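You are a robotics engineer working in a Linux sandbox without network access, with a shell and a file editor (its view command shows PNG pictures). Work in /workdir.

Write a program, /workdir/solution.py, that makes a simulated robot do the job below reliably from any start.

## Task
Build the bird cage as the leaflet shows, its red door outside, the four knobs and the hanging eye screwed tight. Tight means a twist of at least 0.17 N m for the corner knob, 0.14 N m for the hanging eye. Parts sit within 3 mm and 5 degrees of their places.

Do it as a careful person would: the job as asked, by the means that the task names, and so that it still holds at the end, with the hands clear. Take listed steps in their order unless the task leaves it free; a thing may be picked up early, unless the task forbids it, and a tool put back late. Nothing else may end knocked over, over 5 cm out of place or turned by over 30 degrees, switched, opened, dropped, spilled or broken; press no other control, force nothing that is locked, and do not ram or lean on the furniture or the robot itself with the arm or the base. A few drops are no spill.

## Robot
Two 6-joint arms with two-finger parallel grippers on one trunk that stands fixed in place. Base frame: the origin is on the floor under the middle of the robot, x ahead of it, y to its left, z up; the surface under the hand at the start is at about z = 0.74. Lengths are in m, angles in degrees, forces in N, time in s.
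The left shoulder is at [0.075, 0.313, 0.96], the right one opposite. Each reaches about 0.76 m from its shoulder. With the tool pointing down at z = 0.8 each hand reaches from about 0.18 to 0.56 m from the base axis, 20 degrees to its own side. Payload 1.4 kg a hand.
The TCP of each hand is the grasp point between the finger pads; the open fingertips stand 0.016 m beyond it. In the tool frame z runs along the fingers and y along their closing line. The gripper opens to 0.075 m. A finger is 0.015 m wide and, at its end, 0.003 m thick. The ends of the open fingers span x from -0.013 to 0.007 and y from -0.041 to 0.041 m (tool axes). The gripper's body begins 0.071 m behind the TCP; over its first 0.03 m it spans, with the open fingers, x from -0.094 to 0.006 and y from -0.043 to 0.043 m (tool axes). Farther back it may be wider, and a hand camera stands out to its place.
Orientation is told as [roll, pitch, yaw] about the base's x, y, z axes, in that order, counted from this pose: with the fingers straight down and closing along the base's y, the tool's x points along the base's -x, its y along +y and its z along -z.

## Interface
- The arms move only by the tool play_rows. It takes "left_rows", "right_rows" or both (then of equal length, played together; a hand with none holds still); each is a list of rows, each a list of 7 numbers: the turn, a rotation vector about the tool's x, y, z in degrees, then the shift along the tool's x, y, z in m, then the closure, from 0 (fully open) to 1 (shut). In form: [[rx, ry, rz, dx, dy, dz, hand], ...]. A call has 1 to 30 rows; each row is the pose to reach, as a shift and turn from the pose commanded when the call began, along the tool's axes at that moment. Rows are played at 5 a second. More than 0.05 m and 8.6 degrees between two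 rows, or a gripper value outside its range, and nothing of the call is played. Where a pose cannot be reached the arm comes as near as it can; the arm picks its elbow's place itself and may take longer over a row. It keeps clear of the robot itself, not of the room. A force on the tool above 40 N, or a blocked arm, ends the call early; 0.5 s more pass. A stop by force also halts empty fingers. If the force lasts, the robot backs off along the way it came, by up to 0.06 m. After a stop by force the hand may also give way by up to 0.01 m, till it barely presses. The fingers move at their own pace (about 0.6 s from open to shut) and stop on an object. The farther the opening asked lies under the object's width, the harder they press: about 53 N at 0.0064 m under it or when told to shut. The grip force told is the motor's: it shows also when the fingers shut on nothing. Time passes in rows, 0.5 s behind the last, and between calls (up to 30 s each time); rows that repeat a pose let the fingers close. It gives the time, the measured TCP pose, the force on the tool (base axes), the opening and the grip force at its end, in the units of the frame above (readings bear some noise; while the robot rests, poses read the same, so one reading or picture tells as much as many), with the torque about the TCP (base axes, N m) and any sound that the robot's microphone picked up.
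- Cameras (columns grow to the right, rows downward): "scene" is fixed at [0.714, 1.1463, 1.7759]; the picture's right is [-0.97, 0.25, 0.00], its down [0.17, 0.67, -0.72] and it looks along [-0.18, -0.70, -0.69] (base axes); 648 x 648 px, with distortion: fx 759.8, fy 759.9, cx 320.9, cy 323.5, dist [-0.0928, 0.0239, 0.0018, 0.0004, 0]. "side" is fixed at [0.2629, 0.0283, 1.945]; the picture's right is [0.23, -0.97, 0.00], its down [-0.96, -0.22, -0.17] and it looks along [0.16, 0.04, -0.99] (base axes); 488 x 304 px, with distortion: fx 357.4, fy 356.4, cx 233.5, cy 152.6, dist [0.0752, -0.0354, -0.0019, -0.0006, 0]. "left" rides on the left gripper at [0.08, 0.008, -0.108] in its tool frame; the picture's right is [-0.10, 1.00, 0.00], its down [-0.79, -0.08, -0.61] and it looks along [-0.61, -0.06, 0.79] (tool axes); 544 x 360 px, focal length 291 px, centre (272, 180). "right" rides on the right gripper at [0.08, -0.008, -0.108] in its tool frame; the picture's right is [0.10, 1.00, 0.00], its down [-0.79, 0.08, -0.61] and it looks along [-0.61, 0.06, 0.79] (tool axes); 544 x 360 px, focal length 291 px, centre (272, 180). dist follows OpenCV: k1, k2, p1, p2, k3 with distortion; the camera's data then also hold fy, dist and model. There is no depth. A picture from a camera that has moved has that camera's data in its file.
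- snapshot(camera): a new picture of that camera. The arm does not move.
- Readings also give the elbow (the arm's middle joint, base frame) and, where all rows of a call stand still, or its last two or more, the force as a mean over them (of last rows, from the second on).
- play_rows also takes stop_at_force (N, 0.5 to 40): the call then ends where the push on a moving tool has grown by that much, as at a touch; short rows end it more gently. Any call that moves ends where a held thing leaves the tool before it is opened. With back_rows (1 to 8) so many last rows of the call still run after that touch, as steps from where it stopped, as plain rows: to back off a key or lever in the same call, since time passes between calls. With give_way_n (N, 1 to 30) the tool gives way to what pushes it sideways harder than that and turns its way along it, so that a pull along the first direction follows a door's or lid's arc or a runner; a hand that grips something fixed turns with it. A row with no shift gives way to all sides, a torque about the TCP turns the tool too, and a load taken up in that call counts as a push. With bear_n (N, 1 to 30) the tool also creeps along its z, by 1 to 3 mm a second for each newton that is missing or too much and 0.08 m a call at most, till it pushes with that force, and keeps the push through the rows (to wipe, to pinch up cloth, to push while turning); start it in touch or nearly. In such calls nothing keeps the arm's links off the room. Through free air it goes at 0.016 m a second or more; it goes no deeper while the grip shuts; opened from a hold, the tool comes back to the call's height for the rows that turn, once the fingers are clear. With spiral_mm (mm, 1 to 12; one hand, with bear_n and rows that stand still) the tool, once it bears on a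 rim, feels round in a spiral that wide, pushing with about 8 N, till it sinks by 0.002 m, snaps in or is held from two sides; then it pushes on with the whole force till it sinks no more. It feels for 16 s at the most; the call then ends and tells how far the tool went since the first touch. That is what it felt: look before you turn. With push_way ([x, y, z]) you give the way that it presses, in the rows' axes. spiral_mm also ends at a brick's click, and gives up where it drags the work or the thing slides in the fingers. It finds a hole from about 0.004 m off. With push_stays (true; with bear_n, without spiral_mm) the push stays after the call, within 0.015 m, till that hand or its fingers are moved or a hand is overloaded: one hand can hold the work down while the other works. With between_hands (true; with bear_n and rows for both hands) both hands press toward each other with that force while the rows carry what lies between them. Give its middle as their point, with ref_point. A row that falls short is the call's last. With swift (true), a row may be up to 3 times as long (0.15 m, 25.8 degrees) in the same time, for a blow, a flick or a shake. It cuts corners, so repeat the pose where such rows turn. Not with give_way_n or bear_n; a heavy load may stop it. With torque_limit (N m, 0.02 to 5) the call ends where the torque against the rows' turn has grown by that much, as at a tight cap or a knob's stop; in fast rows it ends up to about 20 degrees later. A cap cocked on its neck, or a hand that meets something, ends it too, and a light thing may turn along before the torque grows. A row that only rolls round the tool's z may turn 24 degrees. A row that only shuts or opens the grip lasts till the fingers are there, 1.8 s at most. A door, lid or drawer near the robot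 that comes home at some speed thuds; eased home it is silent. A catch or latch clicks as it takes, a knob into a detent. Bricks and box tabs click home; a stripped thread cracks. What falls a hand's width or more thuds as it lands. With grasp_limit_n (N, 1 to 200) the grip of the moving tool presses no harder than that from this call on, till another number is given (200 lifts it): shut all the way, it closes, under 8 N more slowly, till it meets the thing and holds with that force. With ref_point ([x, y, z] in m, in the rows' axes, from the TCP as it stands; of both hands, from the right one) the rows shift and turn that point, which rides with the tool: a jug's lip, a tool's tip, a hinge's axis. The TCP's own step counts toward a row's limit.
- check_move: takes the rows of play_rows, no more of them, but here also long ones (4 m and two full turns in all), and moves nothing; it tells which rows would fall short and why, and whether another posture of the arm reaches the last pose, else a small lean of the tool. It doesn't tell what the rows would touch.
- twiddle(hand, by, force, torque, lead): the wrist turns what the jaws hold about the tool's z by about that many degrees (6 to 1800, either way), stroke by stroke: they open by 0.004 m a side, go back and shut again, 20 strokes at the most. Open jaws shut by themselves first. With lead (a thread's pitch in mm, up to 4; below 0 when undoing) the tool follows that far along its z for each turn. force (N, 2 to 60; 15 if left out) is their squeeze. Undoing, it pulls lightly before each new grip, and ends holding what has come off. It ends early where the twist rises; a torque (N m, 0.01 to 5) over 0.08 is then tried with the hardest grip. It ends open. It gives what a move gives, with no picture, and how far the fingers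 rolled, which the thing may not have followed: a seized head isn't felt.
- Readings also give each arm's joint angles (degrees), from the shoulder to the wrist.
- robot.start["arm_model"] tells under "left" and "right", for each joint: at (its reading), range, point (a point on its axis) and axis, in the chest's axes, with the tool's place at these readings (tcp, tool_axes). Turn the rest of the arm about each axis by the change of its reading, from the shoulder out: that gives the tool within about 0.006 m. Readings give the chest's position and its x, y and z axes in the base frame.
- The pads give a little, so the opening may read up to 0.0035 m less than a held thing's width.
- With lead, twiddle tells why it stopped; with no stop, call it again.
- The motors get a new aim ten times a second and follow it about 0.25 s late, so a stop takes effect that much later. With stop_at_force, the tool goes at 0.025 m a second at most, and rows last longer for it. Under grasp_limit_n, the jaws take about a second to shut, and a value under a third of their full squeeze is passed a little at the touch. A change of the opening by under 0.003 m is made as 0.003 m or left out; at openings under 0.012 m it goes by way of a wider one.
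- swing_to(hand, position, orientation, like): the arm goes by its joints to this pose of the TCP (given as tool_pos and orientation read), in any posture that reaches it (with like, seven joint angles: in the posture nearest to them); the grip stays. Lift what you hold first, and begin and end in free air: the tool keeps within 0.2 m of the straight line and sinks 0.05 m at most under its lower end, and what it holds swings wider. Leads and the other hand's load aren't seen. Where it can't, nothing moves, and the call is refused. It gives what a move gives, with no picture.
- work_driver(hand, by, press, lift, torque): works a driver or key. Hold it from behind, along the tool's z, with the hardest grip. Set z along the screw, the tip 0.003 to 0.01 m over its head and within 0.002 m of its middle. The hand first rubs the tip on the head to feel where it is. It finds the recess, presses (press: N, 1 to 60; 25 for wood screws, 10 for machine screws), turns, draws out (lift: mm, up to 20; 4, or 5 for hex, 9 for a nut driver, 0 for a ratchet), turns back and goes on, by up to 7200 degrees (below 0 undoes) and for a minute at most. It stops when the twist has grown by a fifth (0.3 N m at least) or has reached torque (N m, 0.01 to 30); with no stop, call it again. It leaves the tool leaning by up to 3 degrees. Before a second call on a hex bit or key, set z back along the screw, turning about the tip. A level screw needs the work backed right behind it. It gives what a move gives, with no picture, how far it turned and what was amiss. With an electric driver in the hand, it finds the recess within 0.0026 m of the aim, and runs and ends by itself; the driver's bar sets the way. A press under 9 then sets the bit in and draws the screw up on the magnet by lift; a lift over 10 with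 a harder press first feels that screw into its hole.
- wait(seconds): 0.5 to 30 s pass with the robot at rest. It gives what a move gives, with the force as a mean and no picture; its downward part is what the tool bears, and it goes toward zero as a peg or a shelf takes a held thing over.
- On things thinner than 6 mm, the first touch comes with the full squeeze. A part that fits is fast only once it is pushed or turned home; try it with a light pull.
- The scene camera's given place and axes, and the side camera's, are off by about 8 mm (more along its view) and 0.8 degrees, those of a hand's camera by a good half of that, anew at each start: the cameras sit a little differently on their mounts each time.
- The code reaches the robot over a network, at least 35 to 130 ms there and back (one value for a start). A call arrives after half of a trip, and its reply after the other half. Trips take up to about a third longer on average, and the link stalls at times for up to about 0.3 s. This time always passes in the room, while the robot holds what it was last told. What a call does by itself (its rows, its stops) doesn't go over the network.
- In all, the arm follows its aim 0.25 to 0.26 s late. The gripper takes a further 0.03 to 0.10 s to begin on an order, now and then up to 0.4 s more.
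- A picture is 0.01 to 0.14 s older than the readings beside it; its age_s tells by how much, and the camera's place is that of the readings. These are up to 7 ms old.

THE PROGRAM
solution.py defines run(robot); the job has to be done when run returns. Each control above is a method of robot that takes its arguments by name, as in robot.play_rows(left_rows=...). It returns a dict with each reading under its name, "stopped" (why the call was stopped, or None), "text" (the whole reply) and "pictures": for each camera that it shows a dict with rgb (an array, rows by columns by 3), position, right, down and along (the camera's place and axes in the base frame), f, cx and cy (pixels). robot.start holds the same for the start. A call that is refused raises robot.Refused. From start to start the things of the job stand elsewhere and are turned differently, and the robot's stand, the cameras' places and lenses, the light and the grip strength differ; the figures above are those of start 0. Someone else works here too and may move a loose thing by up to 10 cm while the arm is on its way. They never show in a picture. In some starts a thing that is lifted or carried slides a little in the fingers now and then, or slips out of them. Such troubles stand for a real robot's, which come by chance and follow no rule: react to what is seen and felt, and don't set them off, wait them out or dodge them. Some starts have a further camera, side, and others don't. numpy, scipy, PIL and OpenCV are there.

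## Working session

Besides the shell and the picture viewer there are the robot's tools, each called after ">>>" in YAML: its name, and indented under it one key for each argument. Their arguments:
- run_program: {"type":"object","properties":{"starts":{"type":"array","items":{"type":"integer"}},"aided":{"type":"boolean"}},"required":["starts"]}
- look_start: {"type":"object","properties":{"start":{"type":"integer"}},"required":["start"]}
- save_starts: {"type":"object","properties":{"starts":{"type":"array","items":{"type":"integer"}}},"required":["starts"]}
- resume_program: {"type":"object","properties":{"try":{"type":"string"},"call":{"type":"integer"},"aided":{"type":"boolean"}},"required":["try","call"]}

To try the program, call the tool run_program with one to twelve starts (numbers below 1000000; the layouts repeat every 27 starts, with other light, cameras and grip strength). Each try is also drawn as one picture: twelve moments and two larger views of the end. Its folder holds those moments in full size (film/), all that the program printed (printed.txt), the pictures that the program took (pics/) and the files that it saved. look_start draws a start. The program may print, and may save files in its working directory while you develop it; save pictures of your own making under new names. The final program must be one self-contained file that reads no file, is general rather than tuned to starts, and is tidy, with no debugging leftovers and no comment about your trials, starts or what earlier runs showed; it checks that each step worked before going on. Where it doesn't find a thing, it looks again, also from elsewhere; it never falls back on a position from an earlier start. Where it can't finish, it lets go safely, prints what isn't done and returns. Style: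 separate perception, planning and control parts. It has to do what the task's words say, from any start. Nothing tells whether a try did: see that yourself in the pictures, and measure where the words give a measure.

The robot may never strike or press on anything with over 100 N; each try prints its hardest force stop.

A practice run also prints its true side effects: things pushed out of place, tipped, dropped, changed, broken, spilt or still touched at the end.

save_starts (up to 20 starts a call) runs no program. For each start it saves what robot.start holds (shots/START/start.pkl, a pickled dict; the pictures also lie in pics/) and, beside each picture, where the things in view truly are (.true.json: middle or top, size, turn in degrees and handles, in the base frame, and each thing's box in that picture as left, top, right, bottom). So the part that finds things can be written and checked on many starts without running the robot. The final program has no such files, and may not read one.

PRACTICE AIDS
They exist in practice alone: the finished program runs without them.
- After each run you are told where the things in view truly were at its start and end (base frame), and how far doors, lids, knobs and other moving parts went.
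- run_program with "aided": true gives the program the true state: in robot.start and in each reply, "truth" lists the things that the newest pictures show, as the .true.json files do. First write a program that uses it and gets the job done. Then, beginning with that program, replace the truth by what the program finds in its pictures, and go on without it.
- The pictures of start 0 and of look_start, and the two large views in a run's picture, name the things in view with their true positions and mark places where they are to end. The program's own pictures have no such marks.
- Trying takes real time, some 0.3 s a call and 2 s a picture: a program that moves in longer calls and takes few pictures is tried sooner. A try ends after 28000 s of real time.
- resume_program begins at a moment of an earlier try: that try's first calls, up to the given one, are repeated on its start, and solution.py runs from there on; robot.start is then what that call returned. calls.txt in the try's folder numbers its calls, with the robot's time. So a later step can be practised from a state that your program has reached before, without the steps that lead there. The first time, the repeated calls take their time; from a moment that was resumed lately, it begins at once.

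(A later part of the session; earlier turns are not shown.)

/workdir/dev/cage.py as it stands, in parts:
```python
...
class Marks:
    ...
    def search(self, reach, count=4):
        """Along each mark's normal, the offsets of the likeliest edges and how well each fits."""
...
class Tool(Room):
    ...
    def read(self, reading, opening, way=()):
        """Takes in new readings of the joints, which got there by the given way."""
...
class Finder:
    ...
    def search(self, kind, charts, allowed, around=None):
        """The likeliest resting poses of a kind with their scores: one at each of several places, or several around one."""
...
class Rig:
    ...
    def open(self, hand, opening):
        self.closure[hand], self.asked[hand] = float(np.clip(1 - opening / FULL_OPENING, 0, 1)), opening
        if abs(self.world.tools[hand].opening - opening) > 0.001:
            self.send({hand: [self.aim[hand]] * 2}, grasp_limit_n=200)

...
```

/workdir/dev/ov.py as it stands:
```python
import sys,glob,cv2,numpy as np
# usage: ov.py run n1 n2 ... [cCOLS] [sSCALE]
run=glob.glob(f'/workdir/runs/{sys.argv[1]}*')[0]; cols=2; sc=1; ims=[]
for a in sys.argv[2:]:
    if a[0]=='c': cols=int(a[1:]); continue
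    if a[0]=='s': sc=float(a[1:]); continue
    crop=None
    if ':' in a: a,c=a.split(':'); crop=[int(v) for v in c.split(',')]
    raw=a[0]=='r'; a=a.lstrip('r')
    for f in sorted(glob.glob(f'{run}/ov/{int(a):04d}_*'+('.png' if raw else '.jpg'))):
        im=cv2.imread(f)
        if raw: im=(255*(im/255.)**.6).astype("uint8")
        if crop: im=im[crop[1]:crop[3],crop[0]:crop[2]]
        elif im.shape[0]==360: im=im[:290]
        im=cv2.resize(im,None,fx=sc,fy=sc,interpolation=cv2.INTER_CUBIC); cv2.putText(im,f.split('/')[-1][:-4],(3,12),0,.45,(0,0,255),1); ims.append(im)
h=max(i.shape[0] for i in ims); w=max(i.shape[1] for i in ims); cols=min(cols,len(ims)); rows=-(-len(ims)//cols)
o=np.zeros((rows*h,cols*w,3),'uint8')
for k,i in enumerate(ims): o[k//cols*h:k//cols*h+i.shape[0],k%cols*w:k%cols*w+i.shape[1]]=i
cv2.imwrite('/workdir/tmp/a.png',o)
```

```bash
cd /workdir/dev; cat ../src/d_see.py; python ov.py 041_start92 c3 s1 450 452 454 457 458 461
```

```text
# ---------------------------------------------------------------------------- perception: edges

# For each material: its tone, and how much that varies in brightness, in saturation and in hue.
TONES, TONE_SPREADS = np.hsplit(np.array([
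    (4.7, 0.08, -0.12, 0.7, 0.3, 0.2), (4.85, -0.14, 0.06, 0.45, 0.09, 0.04), (4.5, 0.42, -0.37, 0.4, 0.14, 0.06),
    (3.85, 0.32, -0.24, 0.4, 0.15, 0.08), (4.9, 0.25, -0.42, 0.4, 0.09, 0.05), (4.85, 0.21, -0.31, 0.4, 0.1, 0.05),
    (4.45, 0.25, -0.75, 0.5, 0.28, 0.08), (4.4, -0.64, -0.6, 0.4, 0.16, 0.08), (4.45, 0.17, -1.05, 0.45, 0.35, 0.08),
    (4.5, 0.86, -0.14, 0.4, 0.2, 0.07), (3.9, 0.03, -0.06, 0.5, 0.08, 0.06), (5.2, 0.05, -0.1, 0.4, 0.08, 0.06),
    (3.4, 0.2, -0.15, 0.5, 0.2, 0.1)]), 2)
GREY = np.array([0.03, -0.08])
PALM_ROW = 283


def tone(rgb):
    """Log brightness and two log colour ratios: light and colour cast only add to these."""
    logs = np.log(rgb + 12.0)
    return np.stack([logs @ (0.3, 0.5, 0.2), logs[..., 0] - logs[..., 1], logs[..., 2] - logs[..., 1]], -1)


class Picture:
    """A picture free of distortion, with the place that the robot gives for its camera."""

    def __init__(self, data):
        self.f, self.centre = float(data["f"]), np.array([data["cx"], data["cy"]], float) - 0.5
        self.rgb = np.asarray(data["rgb"])
        self.height, self.width = self.rgb.shape[:2]
        valid = np.ones((self.height, self.width), np.uint8)
        if data.get("dist") is not None:
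            K = np.array([[self.f, 0, self.centre[0]], [0, self.f, self.centre[1]], [0, 0, 1]])
            given = K.copy()
            given[1, 1] = data.get("fy", self.f)
            maps = cv2.initUndistortRectifyMap(given, np.array(data["dist"], float), None, K,
                                               (self.width, self.height), cv2.CV_32FC1)
            self.rgb = cv2.remap(self.rgb, *maps, cv2.INTER_CUBIC)
            valid = cv2.remap(valid, *maps, cv2.INTER_NEAREST)
        self.sight = cv2.erode(valid, np.ones((5, 5), np.uint8), borderValue=0) * np.float32(99)
        self.smooth = cv2.GaussianBlur(self.rgb.astype(np.float32), (0, 0), 0.6)
        axes = np.array([data["right"], data["down"], data["along"]], float).T
        self.given = pose(data["position"], Rotation.from_matrix(axes).as_matrix())

    def project(self, points):
        """Pixels of points given in the camera's frame."""
        return points[..., :2] / np.maximum(points[..., 2:], 1e-3) * self.f + self.centre

    def rays(self, pixels):
        flat = (np.asarray(pixels, float) - self.centre) / self.f
        return np.concatenate([flat, np.ones_like(flat[..., :1])], -1)

    def hide(self, centres, radii):
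        """Notes that balls of the robot, given in the camera's frame, block the sight."""
        blocked = np.full_like(self.sight, 99)
        distances, angles = np.linalg.norm(centres, axis=1), np.arange(12) * math.pi / 6
        for i in np.argsort(-distances):
            if centres[i, 2] > 0.4 * distances[i]:
                size = 1.04 * radii[i] + 1.5 * distances[i] / self.f
                rim = centres[i] + size * np.column_stack([np.cos(angles), np.sin(angles)]) @ align(EZ, centres[i]).T[:2]
                cv2.fillConvexPoly(blocked, np.round(self.project(rim)).clip(-3000, 3000).astype(np.int32), centres[i, 2])
        self.sight = np.minimum(self.sight, blocked)

    def shows(self, pixels, depth):
        """Whether points at these pixels and depths are in the picture and not behind the robot."""
        u, v = np.round(pixels).astype(int).T
        inside = (u >= 0) & (v >= 0) & (u < self.width) & (v < self.height)
        return inside & (self.sight[v * inside, u * inside] > depth)


class Tracer:
    """Casts a picture's rays at shapes whose poses are given in the camera's frame."""

    def __init__(self, picture, placed):
        self.picture = picture
        self.first = np.cumsum([0] + [len(s.kind) for s, _ in placed])
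        self.R = np.concatenate([T[:3, :3] @ s.R for s, T in placed])
        self.origin = -np.einsum("nji,nj->ni", self.R, np.vstack([apply(T, s.centre) for s, T in placed]))
        self.kind, self.half, self.bore, self.material = (
            np.concatenate([getattr(s, name) for s, _ in placed]) for name in ("kind", "half", "bore", "material"))
        corners = np.concatenate([apply(T, s.corners) for s, T in placed])
        pixels = picture.project(corners)
        self.lo, self.hi = pixels.min(1), pixels.max(1)
        self.ahead = corners[..., 2].max(1) > 0

    def cast(self, pixels):
        """For each pixel the solid that is hit (-1 for none), its depth and the normal there."""
        near = (self.hi >= pixels.min(0, initial=9999)) & (self.lo <= pixels.max(0, initial=0))
        live = np.flatnonzero(self.ahead & near.all(1))
        lo, hi, u, v = self.lo[live], self.hi[live], pixels[:, :1], pixels[:, 1:]
        ray, j = np.nonzero((u >= lo[:, 0]) & (u <= hi[:, 0]) & (v >= lo[:, 1]) & (v <= hi[:, 1]))
        j = live[j]
        o, half, kind = self.origin[j], self.half[j], self.kind[j]
        d = np.einsum("nji,nj->ni", self.R[j], self.picture.rays(pixels)[ray]) + 1e-12
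        enter, leave = (-np.sign(d) * half - o) / d, (np.sign(d) * half - o) / d
        near, far = enter.max(1), leave.min(1)
        keep = np.flatnonzero((near < far) & (near > 0))
        ray, j, o, d, half, kind, near, far = (a[keep] for a in (ray, j, o, d, half, kind, near, far))
        face = enter[keep].argmax(1)
        normal = np.eye(3)[face] * -np.sign(d)
        k = np.flatnonzero(kind != BOX)
        flat = np.where((kind[k] == TUBE)[:, None], (1.0, 1.0, 0.0), 1.0)
        of, df = o[k] * flat, d[k] * flat
        a, b, c = (df * df).sum(1), (of * df).sum(1), (of * of).sum(1)
        outer, inner = b * b - a * (c - half[k, 0] ** 2), b * b - a * (c - self.bore[j[k]] ** 2)
        t_in, t_out = (-b - np.sqrt(np.abs(outer))) / a, (-b + np.sqrt(np.abs(outer))) / a
        t = np.maximum(near[k], t_in)
        hollow = (inner > 0) & (np.abs(t + b / a) < np.sqrt(np.abs(inner)) / a)
        t = np.where(hollow, (-b + np.sqrt(np.abs(inner))) / a, t)
        curved, radial = t > near[k], (of + t[:, None] * df) * np.where(hollow, -1, 1)[:, None]
        normal[k[curved]] = radial[curved] / np.linalg.norm(radial[curved], axis=1, keepdims=True)
        near[k] = np.where((outer > 0) & (t < np.minimum(far[k], t_out)), t, np.inf)
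        order = np.argsort(-near)
        order = order[np.isfinite(near[order])]
        best = np.full(len(pixels), -1)
        best[ray[order]] = order
        hit = best >= 0
        solid, depth, normals = np.full(len(pixels), -1), np.full(len(pixels), 9.0), np.zeros((len(pixels), 3))
        solid[hit], depth[hit] = j[best[hit]], near[best[hit]]
        normals[hit] = np.einsum("nij,nj->ni", self.R[solid[hit]], normal[best[hit]])
        return solid, depth, normals

    def render(self):
        """The material and the depth at each pixel."""
        height, width = self.picture.height, self.picture.width
        material, depth = np.zeros((height // 2, width // 2), np.uint8), np.zeros((height // 2, width // 2), np.float32)
        for top, left in itertools.product(range(0, height // 2, 40), range(0, width // 2, 40)):
            v, u = np.mgrid[top:min(top + 40, height // 2), left:min(left + 40, width // 2)].reshape(2, -1)
            solid, depth[v, u], _ = self.cast(np.column_stack([u, v]) * 2 + 0.5)
            material[v, u] = np.where(solid >= 0, self.material[solid], UNKNOWN)
        return [cv2.resize(image, (width, height), interpolation=cv2.INTER_NEAREST) for image in (material, depth)]


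class Marks:
    """Points on the visible edges of placed shapes, with the steps of tone expected across them."""

    def __init__(self, picture, placed, chosen):
        self.picture = picture
        columns = [self.scatter(i, *placed[i]) for i in chosen]
        self.body, self.solid, self.point, run, self.inset = map(np.concatenate, zip(*columns))
        self.aim(run)
        self.keep(picture.shows(self.pixel, self.point[:, 2]))
        self.sort_out(Tracer(picture, placed))
        self.point += self.inset
        self.pixel = picture.project(self.point)

    def scatter(self, index, shape, T):
        """Marks at even spacing along the part of a shape's outline that lies in the picture."""
        A, B, solid, facing, inset = shape.outline(inv(T)[:3, 3])
        a, b = apply(T, A), apply(T, B)
        f, w, h = self.picture.f, self.picture.width * 0.52, self.picture.height * 0.52
        start, end = np.zeros(len(A)), np.ones(len(A))
        for plane, least in (((0, 0, 1), 0.02), ((f, 0, w), 0), ((-f, 0, w), 0), ((0, f, h), 0), ((0, -f, h), 0)):
            da, db = a @ plane - least, b @ plane - least
            cut = da / (da - db + 1e-12)
            start, end = np.where(da < 0, np.maximum(start, cut), start), np.where(db < 0, np.minimum(end, cut), end)
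            facing = facing & ((da > 0) | (db > 0))
        first, last = (a + (b - a) * share[:, None] for share in (start, end))
        length = np.linalg.norm(self.picture.project(last) - self.picture.project(first), axis=1) * (facing & (end > start))
        spacing = np.clip(length.sum() / 250, 1.5, 7)
        count = (length / spacing + np.arange(len(A)) * 0.618 % 1).astype(int)
        line = np.repeat(np.arange(len(A)), count)
        share = (np.arange(len(line)) - np.repeat(np.cumsum(count) - count, count) + 0.5) / count[line]
        share = share * first[line, 2] / (share * first[line, 2] + (1 - share) * last[line, 2])
        points = first[line] + (last - first)[line] * share[:, None]
        return np.full(len(line), index), solid[line], points, (b - a)[line], inset[line] @ T[:3, :3].T

    def aim(self, run):
        self.pixel = self.picture.project(self.point)
        along = self.picture.project(self.point + 1e-3 * run) - self.pixel
        self.normal = along[:, ::-1] * (1, -1) / (np.linalg.norm(along, axis=1, keepdims=True) + 1e-12)

    def keep(self, chosen):
        for name, value in list(vars(self).items()):
            if isinstance(value, np.ndarray):
                setattr(self, name, value[chosen])

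    def sort_out(self, tracer):
        """Drops marks that are hidden or lie on no real edge."""
        n = len(self.pixel)
        reach = np.clip(0.0009 * self.picture.f / self.point[:, 2:], 0.35, 1.0)
        pixels = np.vstack([self.pixel - reach * self.normal, self.pixel + reach * self.normal])
        solid, depth, normal = tracer.cast(pixels)
        material = np.where((solid >= 0) & self.picture.shows(pixels, depth), tracer.material[solid], UNKNOWN).reshape(2, n)
        own = solid.reshape(2, n) == tracer.first[self.body] + self.solid
        behind = depth.reshape(2, n) - self.point[:, 2]
        slack = 0.0015 + 3 * reach[:, 0] * self.point[:, 2] / self.picture.f
        visible = own.any(0) & (own | (behind > -slack)).all(0)
        crease = (normal[:n] * normal[n:]).sum(1) < 0.7
        apart = (~own & (behind > 0.004)).any(0)
        self.sides, self.outward = material.T, own[0] - 1.0 * own[1]
        self.keep(visible & (crease | apart | (material[0] != material[1])))

    def search(self, reach, count=4):
        """Along each mark's normal, the offsets of the likeliest edges and how well each fits."""
        step = 0.5 if reach <= 6 else 1.0
        margin = int(round(2 / step))
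        offsets = np.arange(-int(reach / step) - margin, int(reach / step) + margin + 1) * step
        grid = self.pixel[:, None] + offsets[:, None] * self.normal[:, None]
        side = self.normal[:, None, ::-1] * (1.2, -1.2)
        strips = [cv2.remap(self.picture.smooth, (grid + k * side).astype(np.float32), None, cv2.INTER_LINEAR,
                            borderMode=cv2.BORDER_REPLICATE) for k in (-1, 0, 1)]
        profile, lag = sum(strips) / 3, int(round(1 / step))
        slope = np.zeros(profile.shape[:2])
        slope[:, lag:-lag] = np.linalg.norm(profile[:, 2 * lag:] - profile[:, :-2 * lag], axis=2)
        inner = slope[:, margin:-margin]
        before, after = slope[:, margin - 1:-margin - 1], slope[:, margin + 1:-margin + 1]
        row, col = np.nonzero((inner > before) & (inner >= after) & (inner > 6))
        top, before, after = inner[row, col], before[row, col], after[row, col]
        offset = offsets[col + margin] + step * 0.5 * (before - after) / (before + after - 2 * top)
        first, second = profile[row, col], profile[row, col + 2 * margin]
        contrast = top / (np.linalg.norm(first + second, axis=1) / 2 + 60)
        aslant = np.linalg.norm(strips[2][row, col + margin] - strips[0][row, col + margin], axis=1) / (1.2 * top)
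        fit = np.tanh(contrast / 0.15) * np.exp(-(aslant / 0.6) ** 2) * self.agreement(row, tone(second) - tone(first))
        fit *= self.picture.shows(grid[row, col + margin], self.point[row, 2])
        order = np.lexsort((-fit, row))
        rank = np.arange(len(row)) - np.searchsorted(row[order], row[order])
        order, rank = order[rank < count], rank[rank < count]
        self.offsets, self.fits = np.zeros((2, len(self.pixel), count))
        self.offsets[row[order], rank], self.fits[row[order], rank] = offset[order], fit[order]

    def agreement(self, row, seen):
        """How well seen steps of tone agree with those between the materials on a mark's two sides."""
        sides = self.sides[row]
        scale = np.array([0.45, 0.12, 0.12])
        expected, seen = (TONES[sides[:, 1]] - TONES[sides[:, 0]]) / scale, seen / scale
        size = (expected ** 2).sum(1)
        share = np.clip((seen * expected).sum(1) / (size + 1e-9), 0.4, 1.4)
        miss = ((seen - share[:, None] * expected) ** 2).sum(1) / (1.5 + 0.06 * size)
        fit = np.exp(-0.5 * miss) * np.where(sides[:, 0] == sides[:, 1], 0.6, 1.0)
        return np.where((sides == UNKNOWN).any(1), 0.5, fit)

    def slopes(self, rows, origin):
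        """How fast marks move along their normals, in pixels, as their body shifts and turns about a point."""
        point, normal = self.point[rows], self.normal[rows]
        pull = np.column_stack([normal, -(normal * point[:, :2]).sum(1) / point[:, 2]]) * self.picture.f / point[:, 2:]
        return np.hstack([pull, np.cross(point - origin, pull)])

    def seek(self, slopes, mean, precision, reach, rng):
        """The move of the marks' body, within reach, that brings most of them onto edges."""
        rows = rng.permutation(len(slopes))[:300]
        slopes, metric = slopes[rows], slopes.T @ slopes / len(slopes)
        cells, moves = np.arange(-int(reach) - 1, int(reach) + 2), np.zeros((1, 6))
        for jitter in reach / 3 * np.array([1, 0.4, 0.25, 0.15, 0.1, 0.06]):
            near = (cells[:, None] - self.offsets[rows, None]) / max(min(jitter, reach / 6), 1)
            table = (self.fits[rows, None] / (1 + near ** 2)).max(2) * (np.abs(cells) <= reach)
            root = np.linalg.cholesky(np.linalg.inv(precision + 2 * metric / jitter ** 2))
            count = 1500 if len(moves) == 1 else 600
            moves = np.vstack([moves, moves[rng.integers(len(moves), size=count)] + rng.normal(size=(count, 6)) @ root.T])
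            hits = np.clip(np.rint(moves @ slopes.T).astype(int) - cells[0], 0, len(cells) - 1)
            score = table[np.arange(len(rows)), hits].sum(1) - 0.25 * ((moves - mean) @ precision * (moves - mean)).sum(1)
            moves = moves[np.argsort(-score)[:25]]
        return moves[0]

    def settle(self, rows, slopes, mean, precision, move, widths):
        """Robust least squares for the move of the marks' body; gives it with the edges' evidence."""
        offsets, fits, index = self.offsets[rows], self.fits[rows], np.arange(len(rows))
        scale = MM * self.picture.f / self.point[rows, 2]
        heading = np.floor(np.arctan2(*self.normal[rows].T) * 4 / math.pi + 0.5).astype(int) % 4
        edge = np.unique((self.body[rows] * 100 + self.solid[rows]) * 4 + heading, return_inverse=True)[1]
        swell = self.outward[rows] * np.hypot(0.3, 0.25 * scale)
        slopes, move = np.column_stack([slopes, swell]), np.append(move, 0)
        for width in widths:
            weights = fits / (1 + ((offsets - (slopes @ move)[:, None]) / width) ** 2) ** 2
            best = weights.argmax(1)
            weight = weights[index, best]
            trust = weight / (0.15 * width ** 2 + np.bincount(edge, weight)[edge] * (0.12 ** 2 + (0.1 * scale) ** 2))
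            H, b = slopes.T @ (slopes * trust[:, None]), slopes.T @ (trust * offsets[index, best])
            H[6, 6] += 1
            sharpness, pull = H[:6, :6] - np.outer(H[6, :6], H[6, :6]) / H[6, 6], b[:6] - H[6, :6] * b[6] / H[6, 6]
            move[:6] = np.linalg.solve(sharpness + precision, pull + precision @ mean)
            move[6] = (b[6] - H[6, :6] @ move[:6]) / H[6, 6]
        return Evidence(move[:6], sharpness, pull, self.support(rows, slopes @ move, 1 + 0.15 * scale), len(rows))

    def support(self, rows, shifts, width):
        """The share of the expected edges that are there."""
        found = (self.fits[rows] / (1 + ((self.offsets[rows] - shifts[:, None]) / width[:, None]) ** 2) ** 2).max(1)
        due = self.due(rows)
        return float((found * due).sum() / (due * np.maximum(due, 0.5)).sum())

    def due(self, rows):
        """How surely each mark's edge shows in a picture."""
        sides = self.sides[rows]
        return np.where(sides[:, 0] == sides[:, 1], 0.25, np.where((sides == UNKNOWN).any(1), 0.5, 1.0))


Evidence = collections.namedtuple("Evidence", "move sharpness pull support count")


class FingerMarks(Marks):
    """Marks on the outline of a hand's own open fingers, which are darker than what lies behind them."""

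    def __init__(self, picture, tool, opening):
        self.picture, lines = picture, []
        z, front, back, thick, setback = FINGER[:-1].T * MM
        for k in PAIR:
            outer = np.column_stack([front, k * (thick + opening / 2), z])
            inner = np.column_stack([back, k * (setback + opening / 2), z])
            lines += [(a, b, (0, k, 0)) for a, b in zip(outer, outer[1:])] + [(a, b, (0, -k, 0)) for a, b in zip(inner, inner[1:])]
            lines.append(((front[0], k * opening / 2, z[0]), outer[0], EZ))
        a, b, out = (np.repeat(column, 6, axis=0) for column in zip(*lines))
        local = a + (b - a) * (np.arange(len(a))[:, None] % 6 + 0.5) / 6
        self.point, self.solid, self.body = apply(tool, local), np.arange(len(a)) // 6, np.zeros(len(a), int)
        self.aim((b - a) @ tool[:3, :3].T)
        self.normal *= np.sign(((picture.project(apply(tool, local + MM * out)) - self.pixel) * self.normal).sum(1))[:, None]
        self.sides, self.outward = np.tile((BLACK, TABLE), (len(a), 1)), np.full(len(a), 0.3)

    def agreement(self, row, seen):
        return np.tanh(np.maximum(seen[:, 0], 0) / 0.4)


def fit_body(make_marks, T, covariance, reach, rng):
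    """Fits a rigid body, from coarse to fine, whose pose in the camera's frame is expected to be T."""
    precision, guess = np.linalg.inv(covariance), T
    while True:
        marks, mean, move = make_marks(guess), gap(T, guess), np.zeros(6)
        rows = np.arange(len(marks.pixel))
        if len(rows) < 6:
            return guess, None
        marks.search(reach, 6 if reach > 6 else 3)
        slopes = marks.slopes(rows, guess[:3, 3])
        if reach <= 4:
            return guess, marks.settle(rows, slopes, mean, precision, move, (1.5, 1.0, 0.8, 0.8))
        move = marks.seek(slopes, mean, precision, reach, rng)
        guess = nudge(guess, marks.settle(rows, slopes, mean, precision, move, np.full(3, max(reach / 10, 1))).move)
        reach = max(reach / 2.5, 4)
```

View /workdir/tmp/a.png

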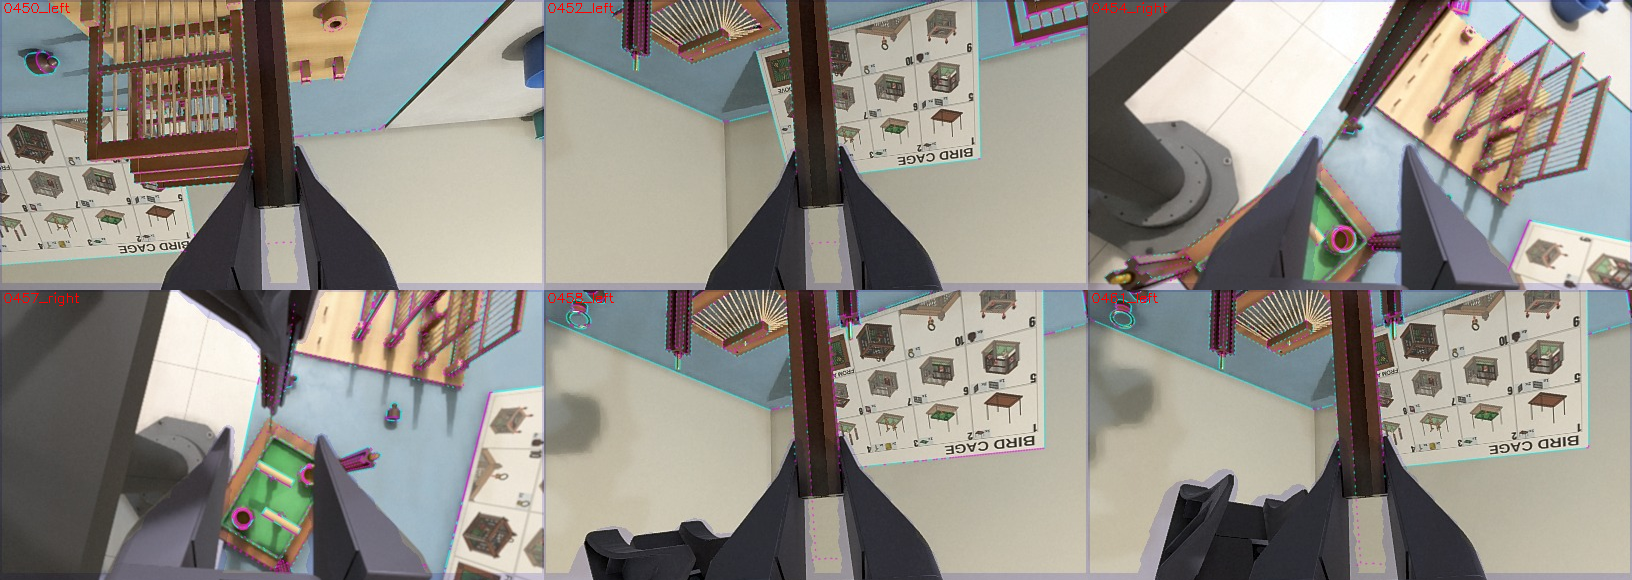

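```bash
cd /workdir/runs; cat > ../dev/slides.py <<'E'
import re,glob,sys
for d in sorted(glob.glob('/workdir/runs/0[3-9]*')):
    try: L=open(d+'/log.txt').read().split('\n')
    except: continue
    what='';prev='';out=[];n=0
    for l in L:
        m=re.search(r'route (\w+)',l)
        if m: what=m.group(1)
        if re.match(r'\[\d+\] hold',l):
            n+=1
            v=[float(x) for x in re.findall(r'-?\d+\.\d',l)]
            e=re.search(r'(\d\.\d+) ERR \[([^\]]*)\]',prev); e3=[float(x) for x in e.group(2).split()] if e else [0,0,0]
            if max(map(abs,v[:3]))>4.5 or max(map(abs,v[3:]))>5 or (abs(e3[2])>4.5 and what not in('door',)): out.append(f"{l.split(']')[0][1:]}:{what} {v} ez{e3[2]}")
        if 'ERR' in l or 'TRUTH' in l or re.match(r'\[\d+\]     (left|right) ',l): prev=l
    if n>10 and out: print(d.split('/')[-1],n,' | '.join(out)[:700])
E
python ../dev/slides.py
```

```text
036_start27 45 336:post [-0.1, -1.3, -0.0, -2.0, 0.0, -1.8] ez14.2 | 338:post [-0.5, 0.3, 0.9, -0.4, -0.5, -0.0] ez12.8 | 376:post [-0.5, -0.8, 0.5, -0.4, -0.3, -0.9] ez10.0 | 378:post [-0.2, 0.0, 0.2, -0.1, -0.1, -0.1] ez10.2 | 408:post [1.1, 0.5, -1.1, 0.7, 0.6, 1.0] ez7.6 | 410:post [0.1, -0.1, -0.1, -0.1, 0.0, -0.1] ez7.4
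036_start29 61 495:short [-5.7, 1.0, 5.0, -0.2, -3.4, 0.3] ez7.3 | 497:short [3.2, -0.1, -1.0, 0.2, 1.2, 0.2] ez7.1
038_start45 52 72:knob [-0.5, 1.4, -0.4, -8.2, 0.5, -12.2] ez0 | 145:cup [5.7, 0.2, 0.5, -0.2, 5.4, -0.2] ez-0.4 | 507:long [4.0, -0.2, -7.3, 0.3, 3.7, 0.1] ez-0.5 | 546:doorway [1.8, 0.2, 6.1, -3.3, -3.6, 0.9] ez-0.1
038_start48 57 63:knob [-0.7, -0.9, -0.1, 3.3, -4.0, 11.3] ez0 | 581:doorway [2.1, -0.6, -4.7, 0.3, 2.1, -0.1] ez0.3
040_start54 36 554:doorway [0.2, 1.5, -2.6, -0.2, 1.2, 0.6] ez8.7
040_start56 54 64:knob [1.8, -0.4, -0.4, 0.7, 0.0, 5.6] ez0 | 331:post [4.3, -2.3, -4.8, 2.4, 2.5, 1.2] ez0.4 | 387:post [-1.0, 0.9, 1.0, -0.3, -0.6, 0.3] ez23.7 | 390:post [-0.7, -0.2, 0.7, 0.1, -0.5, -0.1] ez23.3
040_start65 48 75:knob [4.0, -2.9, -3.5, -2.3, 0.0, -20.6] ez0
040_start68 37 80:knob [-1.4, 1.2, -0.9, -2.9, 1.3, -13.7] ez0
040_start69 38 76:knob [0.3, 2.2, -1.1, -2.6, -0.2, -9.1] ez0 | 506:long [4.2, 0.1, -7.9, 0.1, 3.9, 0.1] ez-0.1
040_start71 51 73:knob [0.0, -1.0, 0.1, 3.5, 9.9, -2.2] ez0 | 318:post [5.0, -2.3, -5.6, 2.8, 2.9, 1.4] ez0.3
040_start74 63 66:knob [1.7, 2.7, 0.8, 5.6, 1.1, 0.7] ez0 | 413:post [-0.7, -0.2, 0.7, 0.0, -0.5, -0.1] ez4.9 | 655:roof [8.9, -0.4, 0.5, 0.1, 4.1, -0.5] ez1.2
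040_start79 52 64:knob [1.1, 1.7, 1.4, -1.2, 6.5, -0.8] ez0 | 596:door [-19.8, -9.6, 6.7, 8.0, 9.6, -14.4] ez-5.2 | 598:door [5.2, -0.6, -13.3, 5.6, 28.6, -1.5] ez1.0
040_start80 55 1124:eye [-0.8, 0.2, -1.3, -6.0, 3.1, 3.2] ez0
040_start88 54 139:knob [-1.0, -0.4, -3.6, 1.6, -6.2, 9.7] ez0 | 595:door [1.7, -13.2, -5.1, -12.1, 3.3, -18.4] ez0.4
041_start105 36 493:short [-0.5, -0.7, 4.9, 0.2, -1.7, -0.2] ez0.3
041_start106 54 68:knob [0.0, 2.4, 1.4, -5.3, 2.2, -10.9] ez0 | 632:door [-5.1, 10.4, 4.6, -10.5, 1.4, -13.2] ez-0.8
041_start107 61 67:knob [1.3, -0.8, -1.8, -2.8, -1.0, -13.5] ez0 | 1360:eye [-0.0, -0.0, 0.4, 7.8, -1.7, 0.6] ez0
041_start85 23 376:post [0.5, 0.1, -0.9, -2.3, 0.5, -1.3] ez25.7
041_start92 54 71:knob [2.7, 1.5, -3.0, 8.6, 0.8, 15.0] ez0 | 450:post [-0.7, 0.5, 0.7, -0.2, -0.5, 0.2] ez16.7 | 452:post [-1.0, -0.0, 1.0, 0.0, -0.7, -0.0] ez16.8
041_start95 57 98:knob [1.9, -0.2, -3.3, -4.8, 1.2, -13.8] ez0 | 705:door [1.8, -0.0, 6.3, 0.6, 3.8, 0.0] ez-0.9
```

```bash
cd /workdir/runs; for d in 036_start2[789] 038* 040* 041*; do echo -n "$(echo $d | cut -c10-) $(grep -h 'left_grip_force' $d/trace.txt | awk '{print $2}' | sort -n | tail -20 | head -1); "; done; echo; sed -n '/^#374 /,/^#378 /p' 041_start85/trace.txt | grep -E "^#|right_tool_pos|right_contact|right_open|right_grip|right_wrist|stopped" | cut -c1-140;  sed -n '/^#448 /,/^#450 /p' 041_start92/trace.txt | grep -E "^#|left_tool_pos|left_contact|left_open|left_grip|left_wrist|left_ori|stopped" | cut -c1-140
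```

```text
27 53.3; 28 56.3; 29 54.3; 45 57.3; 46 58.3; 47 54.2; 48 59.2; 49 0.1; 54 53.2; 56 54.3; 65 54.3; 68 57.3; 69 58.3; 71 51.2; 74 54.2; 78 54.3; 79 54.3; 80 60.4; 85 53.7; 88 53.3; 105 54.3; 106 54.4; 107 60.3; 54 53.4; 85 54.0; 92 54.4; 95 57.2; 96 58.3; 
#374 play_rows {'grasp_limit_n': 200, 'right_rows': 3}
right_tool_pos: [0.3326, 0.2413, 0.8819]
right_contact_force: [-1.6, -3.2, 0.0]
right_wrist_torque: [-0.05, 0.02, -0.04]
right_opening: 0.027
right_grip_force: 53.6
#375 play_rows {'right_rows': 10}
right_tool_pos: [0.3336, 0.2382, 0.9344]
right_contact_force: [-0.4, -0.2, -2.7]
right_wrist_torque: [0.08, -0.02, 0.01]
right_opening: 0.0266
right_grip_force: 53.6
#376 snapshot {'camera': 'right'}
#377 play_rows {'right_rows': 24}
right_tool_pos: [0.4394, -0.126, 1.0913]
right_contact_force: [1.9, 1.5, 0.6]
right_wrist_torque: [0.05, -0.04, -0.06]
right_opening: 0.0189
right_grip_force: 54.0
#378 play_rows {'grasp_limit_n': 200, 'right_rows': 2}
#448 play_rows {'grasp_limit_n': 200, 'left_rows': 3}
left_tool_pos: [0.4284, 0.4634, 0.8761]
left_orientation: [-3.2, -44.7, 3.7]
left_contact_force: [-3.5, -1.4, -0.3]
left_wrist_torque: [-0.01, -0.01, -0.05]
left_opening: 0.0192
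left_grip_force: 54.0
#449 play_rows {'left_rows': 10}
left_tool_pos: [0.4277, 0.4621, 0.9327]
left_orientation: [-3.5, -44.1, 3.9]
left_contact_force: [0.8, -0.1, -2.9]
left_wrist_torque: [0.01, -0.03, -0.05]
left_opening: 0.0194
left_grip_force: 53.5
#450 snapshot {'camera': 'left'}
```

```bash
cd /workdir/dev; for s in 95 107 92 106; do echo == $s; ./L 041_start$s 120 | grep -E "MOVED base"; done; ./L 041_start95 170 | sed -n '/^\[1244\] CHECK/,$p' | grep -v "retry\|poor\|MOVED [^b]\|views" | head -100 | cut -c1-130
```

```text
== 95
[160] MOVED base [397.  23. 838.] -109.0 0 from estimate 2
[1435] MOVED base [408.  36. 838.] -133.0 0 from estimate 21
== 107
[169] MOVED base [398. -15. 838.] 69.0 0 from estimate 5
[237] MOVED base [399. -18. 838.] 68.0 0 from estimate 7
[242] MOVED base [398. -23. 838.] 65.0 0 from estimate 10
[245] MOVED base [394. -27. 839.] 63.0 0 from estimate 13
[247] MOVED base [394. -50. 838.] 62.0 0 from estimate 26
== 92
[189] MOVED base [411.   1. 838.] -108.0 0 from estimate 6
[270] MOVED base [408.   0. 838.] -108.0 2 from estimate 2
[471] MOVED base [415.   1. 838.] -110.0 0 from estimate 10
[474] MOVED base [422.   2. 838.] -113.0 0 from estimate 15
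[960] MOVED base [425.   2. 838.] -113.0 0 from estimate 8
== 106
[149] MOVED base [397.  11. 838.] -110.0 0 from estimate 5
[1244] CHECKPOINT knob 1 3414s 2834r 403c 357M 252m
[1244] route eye 6.9 r[0,0,5]p34>table r[0,0,5]p75>seat
[1251] at [-2.7 0.4 -1.4 | -0.4 0.0 -0.0] -2.0
[1253]     right 0.69 TRUTH?
[1253] hold [0.1 0.2 -0.1 | 1.1 0.2 1.0]
[1255]     right 0.59 TRUTH?
[1255] hold [-0.3 0.1 -0.1 | 0.3 0.7 0.3]
[1264]    score eye 4.1 [ 321. -318.  747.] 101
[1266] at [0.6 1.7 0.7 | -0.2 0.4 -0.6] -1.7
[1268]     right 0.62 TRUTH?
[1268] hold [-0.8 0.0 -0.1 | -2.6 1.8 0.3]
[1271]     right 0.73 TRUTH?
[1271] hold [-0.1 0.1 -0.5 | -1.0 1.4 -0.3]
[1271] CHECKPOINT over 3466s 2862r 407c 357M 252m
[1273]     left 0.55 TRUTH?
[1273] top [2.8 -3.6 33.5 | -0.6 -3.5 0.8] [-0.33 -0.15 -0.04 -0.66 -0.22  0.29]
[1274] hover [0.4 0.8 17.6 | 0.0 -0.6 0.1]
[1276]     left 0.3 TRUTH?
[1277]     right 0.5 TRUTH?
[1277]   doubt 0.3
[1277]   seen [0.4 0.5 17.1 | -0.2 -0.8 0.2]
[1278] down [-0.5 0.4 8.8 | 0.2 0.6 -0.1]
[1281]     left 0.33 TRUTH?
[1282]     right 0.65 TRUTH?
[1282]   seen [-0.1 0.4 9.4 | 0.2 -0.2 0.1]
[1283] hover [0.3 0.3 14.7 | -0.2 -0.2 -0.1]
[1286]     left 0.34 TRUTH?
[1286]   seen [0.0 -0.3 14.5 | -0.1 -0.1 -0.1]
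[1287] down [-0.6 0.2 9.3 | 0.5 0.9 -0.0]
[1290]     left 0.4 TRUTH?
[1291]     right 0.59 TRUTH?
[1291]   seen [-0.8 0.2 9.7 | 0.4 1.1 -0.1]
[1292] hover [-0.0 -0.7 15.5 | 0.1 0.1 -0.1]
[1295]     left 0.32 TRUTH?
[1295]   seen [-0.1 -1.0 15.4 | -0.0 0.2 0.2]
[1296] down [-0.6 0.2 9.3 | 0.3 0.7 -0.1]
[1299]     left 0.38 TRUTH?
[1300]     right 0.6 TRUTH?
[1300]   seen [-0.4 -0.1 8.8 | 0.6 0.7 -0.4]
[1301] hover [0.2 0.7 17.6 | 0.2 0.1 -0.1]
[1305]     left 0.33 TRUTH?
[1306]     right 0.63 TRUTH?
[1306]   doubt 0.32
[1306]   seen [0.1 0.3 17.0 | -0.0 -0.1 -0.1]
[1307] down [0.0 0.7 9.4 | 0.4 0.8 0.0]
[1310]     left 0.3 TRUTH?
[1311]     right 0.7 TRUTH?
[1311]   seen [0.2 0.3 9.2 | -0.0 0.6 0.6]
[1312] hover [-1.5 0.3 16.1 | -0.1 0.1 0.1]
[1315]     left 0.35 TRUTH?
[1315]   seen [-1.1 0.2 15.9 | -0.3 0.3 -0.0]
[1316] down [-1.4 -0.5 10.3 | 0.6 1.0 0.2]
[1319]     left 0.28 TRUTH?
[1320]     right 0.66 TRUTH?
[1320]   seen [-1.8 -0.6 11.4 | 0.8 0.8 -0.7]
[1321] hover [1.3 -0.8 14.3 | -0.2 -0.3 0.0]
[1324]     left 0.27 TRUTH?
[1324]   seen [0.9 -1.2 14.5 | -0.2 -0.0 0.2]
[1325] down [-0.0 0.0 9.6 | 0.5 0.8 0.1]
[1328]     left 0.28 TRUTH?
[1329]     right 0.72 TRUTH?
[1329]   seen [-0.0 -0.6 9.1 | 0.6 0.8 0.0]
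[1330] hover [0.1 2.0 15.9 | 0.1 0.2 -0.2]
[1332]     left 0.33 TRUTH?
[1333]     right 0.56 TRUTH?
[1333]   doubt 0.33
[1333]   seen [-0.6 1.0 15.8 | -0.3 0.4 0.1]
[1334] down [-0.9 0.7 10.3 | 0.5 0.9 0.3]
[1335]     left 0.38 TRUTH?
[1336]     right 0.72 TRUTH?
[1336]   seen [-0.8 0.8 9.6 | 0.7 1.2 0.4]
[1337] hover [-0.8 -2.0 15.3 | -0.0 0.1 0.3]
[1338]     left 0.36 TRUTH?
[1338]   seen [-0.7 -2.1 15.1 | -0.2 0.1 0.2]
[1339] down [-1.4 -0.7 10.1 | 0.6 0.7 -0.2]
[1340]     left 0.36 TRUTH?
[1341]     right 0.65 TRUTH?
[1341]   seen [-1.4 -0.5 10.3 | 0.9 0.5 -0.6]
[1342] hover [1.7 -0.5 15.4 | -0.1 -0.2 -0.0]
[1343]     left 0.33 TRUTH?
[1343]   seen [1.9 -0.6 15.3 | -0.1 -0.4 -0.2]
[1344] down [0.2 0.3 9.6 | 0.3 0.7 0.2]
[1345]     left 0.33 TRUTH?
[1346]     right 0.66 TRUTH?
[1346]   seen [0.4 0.7 9.3 | 0.7 0.9 -0.2]
[1346] TROUBLE the eye does not go in
[1350] route eye 0.8 r[0,0,5]p78>seat
[1352]     right 0.69 TRUTH?
[1352] hold [0.8 -0.0 -0.4 | 0.6 -1.3 -0.6]
[1352] CHECKPOINT over 3596s 3000r 423c 357M 252m
[1357]     left 0.36 TRUTH?
[1357] top [2.0 -1.5 32.1 | -0.1 -0.9 0.1] [-0.14 -0.13 -0.09 -0.63  0.03  0.29]
[1358] hover [-0.9 -0.5 19.3 | 0.0 -0.3 -0.1]
[1362]     left 0.32 TRUTH?
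[1363]     right 0.35 TRUTH?
[1363]   doubt 0.34
[1363]   seen [-1.3 -0.6 18.4 | -0.2 -0.6 -0.2]
[1364] down [1.1 -0.6 3.1 | -0.3 -0.5 0.2]
[1367]     left 0.28 TRUTH?
[1368]     right 0.64 TRUTH?
```

```bash
cd /workdir/runs; cat > ../dev/att.py <<'E'
import re,glob,sys,collections
R=collections.defaultdict(list)
for d in sorted(sum((glob.glob(f'/workdir/runs/{p}*') for p in sys.argv[1:]),[])):
    what='';n=0
    for l in open(d+'/log.txt'):
        m=re.search(r'route (\w+)',l)
        if m: what=m.group(1)
        if re.match(r'\[\d+\] down',l): n+=1
        if n and (re.match(r'\[\d+\]   judge',l) or 'TROUBLE' in l): R[what].append(str(n)+('!' if 'TROUBLE' in l else '')); n=0
for k,v in R.items(): print(k,len(v),dict(sorted(collections.Counter(v).items())))
E
python ../dev/att.py 040 041; cd ../dev; ./L 041_start95 170 | sed -n '/^\[141[0-9]\]/,$p' | grep -v "retry\|poor\|MOVED [^b]\|views" | head -40 | cut -c1-150; echo; ./L 041_start107 170 | sed -n '/^\[204\] CHECK/,/^\[258\]/p' | grep -v "retry\|poor\|MOVED [^b]\|views" | cut -c1-150
```

```text
tray 19 {'1': 10, '2': 6, '4': 1, '5': 2}
cup 46 {'1': 37, '2': 2, '2!': 1, '6!': 2, '9!': 4}
perch 38 {'1': 28, '2': 4, '3': 5, '6': 1}
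post 72 {'1': 67, '2': 4, '6': 1}
short 36 {'1': 28, '2': 5, '3': 2, '8': 1}
long 18 {'1': 18}
doorway 18 {'1': 16, '2': 1, '3!': 1}
door 12 {'1': 10, '2': 1, '3': 1}
roof 21 {'1': 20, '9!': 1}
knob 47 {'1': 36, '2': 6, '3': 1, '4': 2, '5': 1, '8': 1}
eye 15 {'1': 6, '2': 3, '8': 1, '9': 1, '9!': 4}
[1410]       [-0.2 0.4 2.4 | 0.0 0.1 123.4]
[1411]  stroke 8 4.3 93 0.11 0 [-0.4 -2.1 0.0 | -0.3 0.3 0.0] [-8.4, 2.3, -0.3]
[1413]       [-0.3 0.7 2.3 | -0.2 -0.0 29.8]
[1414]  stroke 9 31.6 90 0.03 0 [-1.5 -1.9 -0.7 | -0.3 0.2 0.0] [-3.8, 0.4, -0.1]
[1416]       [-0.2 0.8 2.0 | 0.0 0.2 122.6]
[1417]  stroke 10 4.3 92 0.13 0 [-0.5 -1.6 -0.1 | -0.2 0.2 0.0] [-7.2, 2.0, 0.3]
[1419]       [-0.3 0.9 1.7 | -0.3 -0.0 31.5]
[1420]  stroke 11 31.6 91 0.08 0 [-1.1 -1.6 0.0 | -0.3 0.2 0.0] [-3.5, 0.3, 0.5]
[1422]       [-0.4 0.9 1.3 | 0.1 0.4 122.9]
[1423]  stroke 12 4.3 93 0.09 0 [-0.5 -2.0 0.5 | -0.3 0.2 0.0] [-4.7, 0.0, -0.1]
[1425]       [-0.4 1.1 1.3 | -0.2 -0.1 30.5]
[1426]  stroke 13 31.6 90 0.12 0 [-1.4 -1.2 -1.5 | -0.1 0.4 0.0] [-6.8, 1.7, -0.2]
[1428]       [-0.4 1.0 0.9 | 0.1 0.4 123.2]
[1429]  stroke 14 4.3 93 0.11 0 [-0.9 -1.1 0.2 | -0.2 0.3 0.0] [-6.9, 1.3, 0.1]
[1431]       [-0.5 1.2 0.8 | -0.2 0.1 31.5]
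[1432]  stroke 15 31.3 91 0.07 0 [-0.9 -1.8 -0.9 | -0.4 0.2 0.0] [-3.9, 0.4, 0.2]
[1434]       [-0.5 1.1 0.5 | 0.0 0.2 123.2]
[1435] MOVED base [408.  36. 838.] -133.0 0 from estimate 21
[1435]  stroke 16 15.5 89 0.74 1 [9.5 8.7 0.0 | 1.5 -0.5 -0.0] [-2.0, 0.2, -0.6]
[1436]    extra 0.68
[1441] strokes right 45 -151.27486824670896 90.0
[1453] STOPPED stopped in row 2 (right hand): the torque grew by the amount asked; the commanded pose is now the measured one
[1453]  stroke 0 6.5 -1 0.15 2 [21.4 3.7 5.9 | 1.3 -7.4 0.0] [-1.5, -1.6, -0.1]
[1464]   screwed 2 [-0.5 1.1 0.2 | 0.0 0.0 -149.8]
[1464] CHECKPOINT eye 3888s 3246r 438c 357M 252m
[1465] ANCHOR right [-1.98 -1.25  2.47 -2.39 -1.84 -1.58]
[1467] END

[204] CHECKPOINT cup 1 496s 561r 131c 379M 262m
[204] route cup 2 1.4 r[0,0,21]p30>seat
[211] at [-0.5 -0.1 -0.7 | -0.1 -0.0 -0.2] -0.8
[213]     right 0.63 ERR [-0.  -1.9 -0.2] tilt e1.5 t0 yaw e10.7 t6 true [286.2  91.6  44. ]
[213] hold [-0.6 -0.1 0.7 | 0.3 -1.7 0.0]
[216]     right 0.4 ERR [-1.2 -2.2 -1.1] tilt e1.1 t2 yaw e0.1 t-4 true [ 61.2 -31.1  71. ]
[216] hold [0.3 0.1 0.4 | -0.1 1.2 0.1]
[216] CHECKPOINT over 524s 576r 134c 379M 262m
[218]     left 0.57 ERR [-0.4 -0.8  0.6] tilt e1.5 t2 yaw e-0.1 t-4 true [ 61.6 -32.1  70. ]
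[218] top [1.6 -1.7 36.6 | 0.5 -1.4 -0.1] [-0.07 -0.01 -0.08 -0.01  0.07  0.01]
[219] hover [-0.0 0.9 16.5 | -0.1 -0.1 0.0]
[221]     left 0.44 ERR [-0.3 -1.5  0.5] tilt e0.6 t0 yaw e-0.1 t-4 true [ 60.5 -29.3  50. ]
[222]     right 0.27 ERR [-0.3 -1.5  0.5] tilt e0.7 t0 yaw e0.2 t-4 true [ 60.5 -29.3  50. ]
[222]   doubt 0.87
[226]     left 0.57 ERR [-0.4 -0.9  1.1] tilt e0.7 t0 yaw e0.3 t-4 true [ 60.9 -30.2  49. ]
[227]     right 0.21 ERR [-0.3 -1.   1.1] tilt e0.7 t0 yaw e0.1 t-4 true [ 60.9 -30.2  49. ]
[227]   doubt 0.79
[230]     left 0.38 ERR [-0.5 -0.3  0.3] tilt e0.7 t0 yaw e0.0 t-4 true [ 61.2 -31.1  49. ]
[231]     right 0.26 ERR [-0.5 -0.5  0.3] tilt e0.7 t0 yaw e0.2 t-4 true [ 61.2 -31.1  49. ]
[231]   doubt 0.72
[231]   seen [0.9 -0.5 15.3 | 0.2 -0.7 0.2]
[232] down [0.5 0.3 2.2 | 0.1 0.1 -0.4]
[233]     left 0.35 ERR [-4.6 -4.1  8.9] tilt e18.7 t0 yaw e0.3 t-5 true [ 60.9 -30.2  36. ]
[234]    align [-1.0 2.1 0.0 | -0.5 -0.1 -0.3] 0.49
[234]     right 0.25 ERR [-2.3 -1.8  3.2] tilt e17.6 t0 yaw e-2.0 t-5 true [ 60.9 -30.2  36. ]
[234]   seen [2.0 2.0 5.9 | 11.6 -13.1 -3.3]
[235] hover [-10.9 14.3 23.8 | 2.5 2.8 -0.5]
[236]     left 0.44 ERR [-1.  -1.1  3. ] tilt e4.3 t19 yaw e-0.2 t0 true [ 50.1 -16.1  55. ]
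[236]   seen [-11.7 14.6 24.0 | 3.0 3.1 -0.1]
[237] MOVED base [399. -18. 838.] 68.0 0 from estimate 7
[237] down [-10.4 11.8 23.1 | 2.8 2.6 -0.2]
[238]     left 0.48 ERR [-0.8  0.1  2.1] tilt e3.8 t18 yaw e0.3 t1 true [ 50.9 -19.3  55. ]
[239]     right 0.19 ERR [-1.2 -0.2  2.8] tilt e3.4 t18 yaw e0.4 t1 true [ 50.9 -19.3  55. ]
[239]   seen [-10.9 12.2 23.9 | 2.4 2.4 0.4]
[240] hover [-4.8 6.4 24.4 | 1.6 1.3 -0.2]
[241]     left 0.46 ERR [ 0.5 -2.9  3.2] tilt e2.1 t18 yaw e-0.1 t2 true [ 54.9 -22.6  55. ]
[241]   seen [-4.9 5.9 24.2 | 1.7 1.3 -0.1]
[242] MOVED base [398. -23. 838.] 65.0 0 from estimate 10
[242] STOPPED stopped in row 17 (right hand): the arm was blocked (hand on something outside); the commanded pose is now the measured one
[242] TROUBLE the right arm was stopped: stopped in row 17 (right hand): the arm was blocked (hand on something outside); the commanded pose is now th
[245] MOVED base [394. -27. 839.] 63.0 0 from estimate 13
[245] STOPPED stopped in row 5 (right hand): the arm was blocked (hand on something outside); the commanded pose is now the measured one
[246] route cup 2 6.6 r[0,0,21]p48>table r[0,0,21]p15>seat
[247] MOVED base [394. -50. 838.] 62.0 0 from estimate 26
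[249]     right 0.29 ERR [21.2  6.8  4. ] tilt e1.3 t18 yaw e43.0 t43 true [174.7  63.4  50. ]
[249] hold [-0.1 0.2 0.3 | -0.5 -1.5 0.2]
[258] TROUBLE the right hand does not get to the cup 2
```

```bash
cd /workdir/runs; cat > ../dev/retr.py <<'E'
import re,glob,sys,collections,numpy as np
tot=collections.Counter()
for d in sorted(sum((glob.glob(f'/workdir/runs/{p}*') for p in sys.argv[1:]),[])):
    L=[l for l in open(d+'/log.txt') if not l.startswith('    see')]
    holder=None;prev=None;acc=[]
    for i,l in enumerate(L):
        m=re.match(r'\[(\d+)\]    retry 1 (.*) ([\d.]+) ([\d.]+)$',l)
        if m: acc.append((m.group(1),m.group(2),float(m.group(3)),float(m.group(4))))
        m=re.match(r'\[(\d+)\]     (left|right) (\S+) ERR \[([^\]]*)\] tilt e(\S+) t(\S+) yaw e(\S+) t(\S+)',l)
        if m:
            if i+1<len(L) and re.match(r'\[\d+\] hold',L[i+1]): holder=m.group(2)
            e=np.linalg.norm([float(x) for x in m.group(4).split()]); t=abs(float(m.group(5))-float(m.group(6)))
            mine=[a for a in acc if a[0]==m.group(1)]; ok=[a for a in mine if a[3]>1.2*a[2]+.08]
            role='H' if holder==m.group(2) else 'W'
            if mine: tot[role,bool(ok)]+=1
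            if ok and prev: print(d.split('/')[-1][:3]+d.split('start')[1],m.group(1),role,ok[0][1].split()[0],ok[0][2],ok[-1][3],f'{prev[0]:.0f}/{prev[1]:.0f}>{e:.0f}/{t:.0f}',end=' | ')
            prev=(e,t); acc=[]
print();print(tot)
E
python ../dev/retr.py 038 040 041; sed -n '/^#1432 /,/^#1437 /p' 041_start95/trace.txt | grep -E "^#|right_ori|right_open|right_grip|right_wrist|stopped|clock" | cut -c1-140
```

```text
03845 145 H cup 0.23 0.49 3/3>3/2 | 03847 212 H tray 0.15 0.35 2/1>2/1 | 03848 184 H tray 0.25 0.42 2/0>1/1 | 03848 222 W cup 0.08 0.33 4/2>3/0 | 04054 196 H cup 0.22 0.5 9/2>4/0 | 04054 560 W doorway 0.11 0.51 9/1>3/0 | 04054 563 W doorway 0.16 0.49 2/0>1/1 | 04054 568 W doorway 0.25 0.52 1/1>2/0 | 04054 571 W doorway 0.16 0.5 2/0>1/0 | 04056 202 H cup 0.24 0.5 4/1>1/0 | 04056 372 W post 0.18 0.38 2/0>3/0 | 04068 227 W cup 0.21 0.36 2/0>2/2 | 04069 149 H tray 0.19 0.32 1/0>1/0 | 04074 655 H roof 0.26 0.5 1/0>2/0 | 04079 596 H door 0.2 0.33 1/0>22/3 | 04079 598 H door 0.19 0.34 22/3>8/1 | 04079 642 H door 0.19 0.57 9/0>4/1 | 04079 649 H door 0.15 0.57 7/0>2/0 | 041107 233 W cup 0.19 0.35 1/1>11/19 | 04154 375 W post 0.23 0.38 2/0>6/0 | 04154 378 W post 0.25 0.39 4/1>6/2 | 04185 196 H tray 0.07 0.4 4/1>0/0 | 04192 291 H perch 0.23 0.51 3/0>1/0 | 04192 330 W perch 0.13 0.73 1/1>1/0 | 04192 400 W post 0.08 0.56 2/0>1/0 | 04192 454 W post 0.26 0.49 17/1>18/1 | 04192 458 H post 0.22 0.48 19/2>28/1 | 04192 463 W post 0.02 0.55 31/1>20/0 | 04192 472 W post 0.04 0.14 19/0>20/4 | 04195 174 W tray 0.17 0.46 3/0>4/0 | 04195 705 H door 0.2 0.51 6/0>1/1 | 
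Counter({('W', False): 88, ('H', False): 69, ('W', True): 16, ('H', True): 15})
#1432 play_rows {'grasp_limit_n': 22, 'torque_limit': 0.14, 'left_rows': 18}
clock: 3839.4
right_orientation: [2.5, -47.2, 12.1]
right_wrist_torque: [0.01, -0.05, 0.01]
right_opening: 0.0329
right_grip_force: 0.0
#1433 play_rows {'grasp_limit_n': 200, 'left_rows': 16}
clock: 3843.5
right_orientation: [2.5, -47.2, 12.1]
right_wrist_torque: [-0.02, 0.01, -0.01]
right_opening: 0.0329
right_grip_force: 0.0
#1434 snapshot {'camera': 'left'}
#1435 play_rows {'grasp_limit_n': 22, 'torque_limit': 0.14, 'left_rows': 18}
clock: 3850.1
right_orientation: [2.5, -47.2, 12.1]
right_wrist_torque: [0.01, -0.02, -0.02]
right_opening: 0.0329
right_grip_force: 0.2
#1436 play_rows {'grasp_limit_n': 22, 'left_rows': 8}
clock: 3852.3
right_orientation: [2.5, -47.2, 12.1]
right_wrist_torque: [0.0, 0.02, -0.01]
right_opening: 0.0329
right_grip_force: 0.0
#1437 play_rows {'grasp_limit_n': 200, 'left_rows': 2}
```

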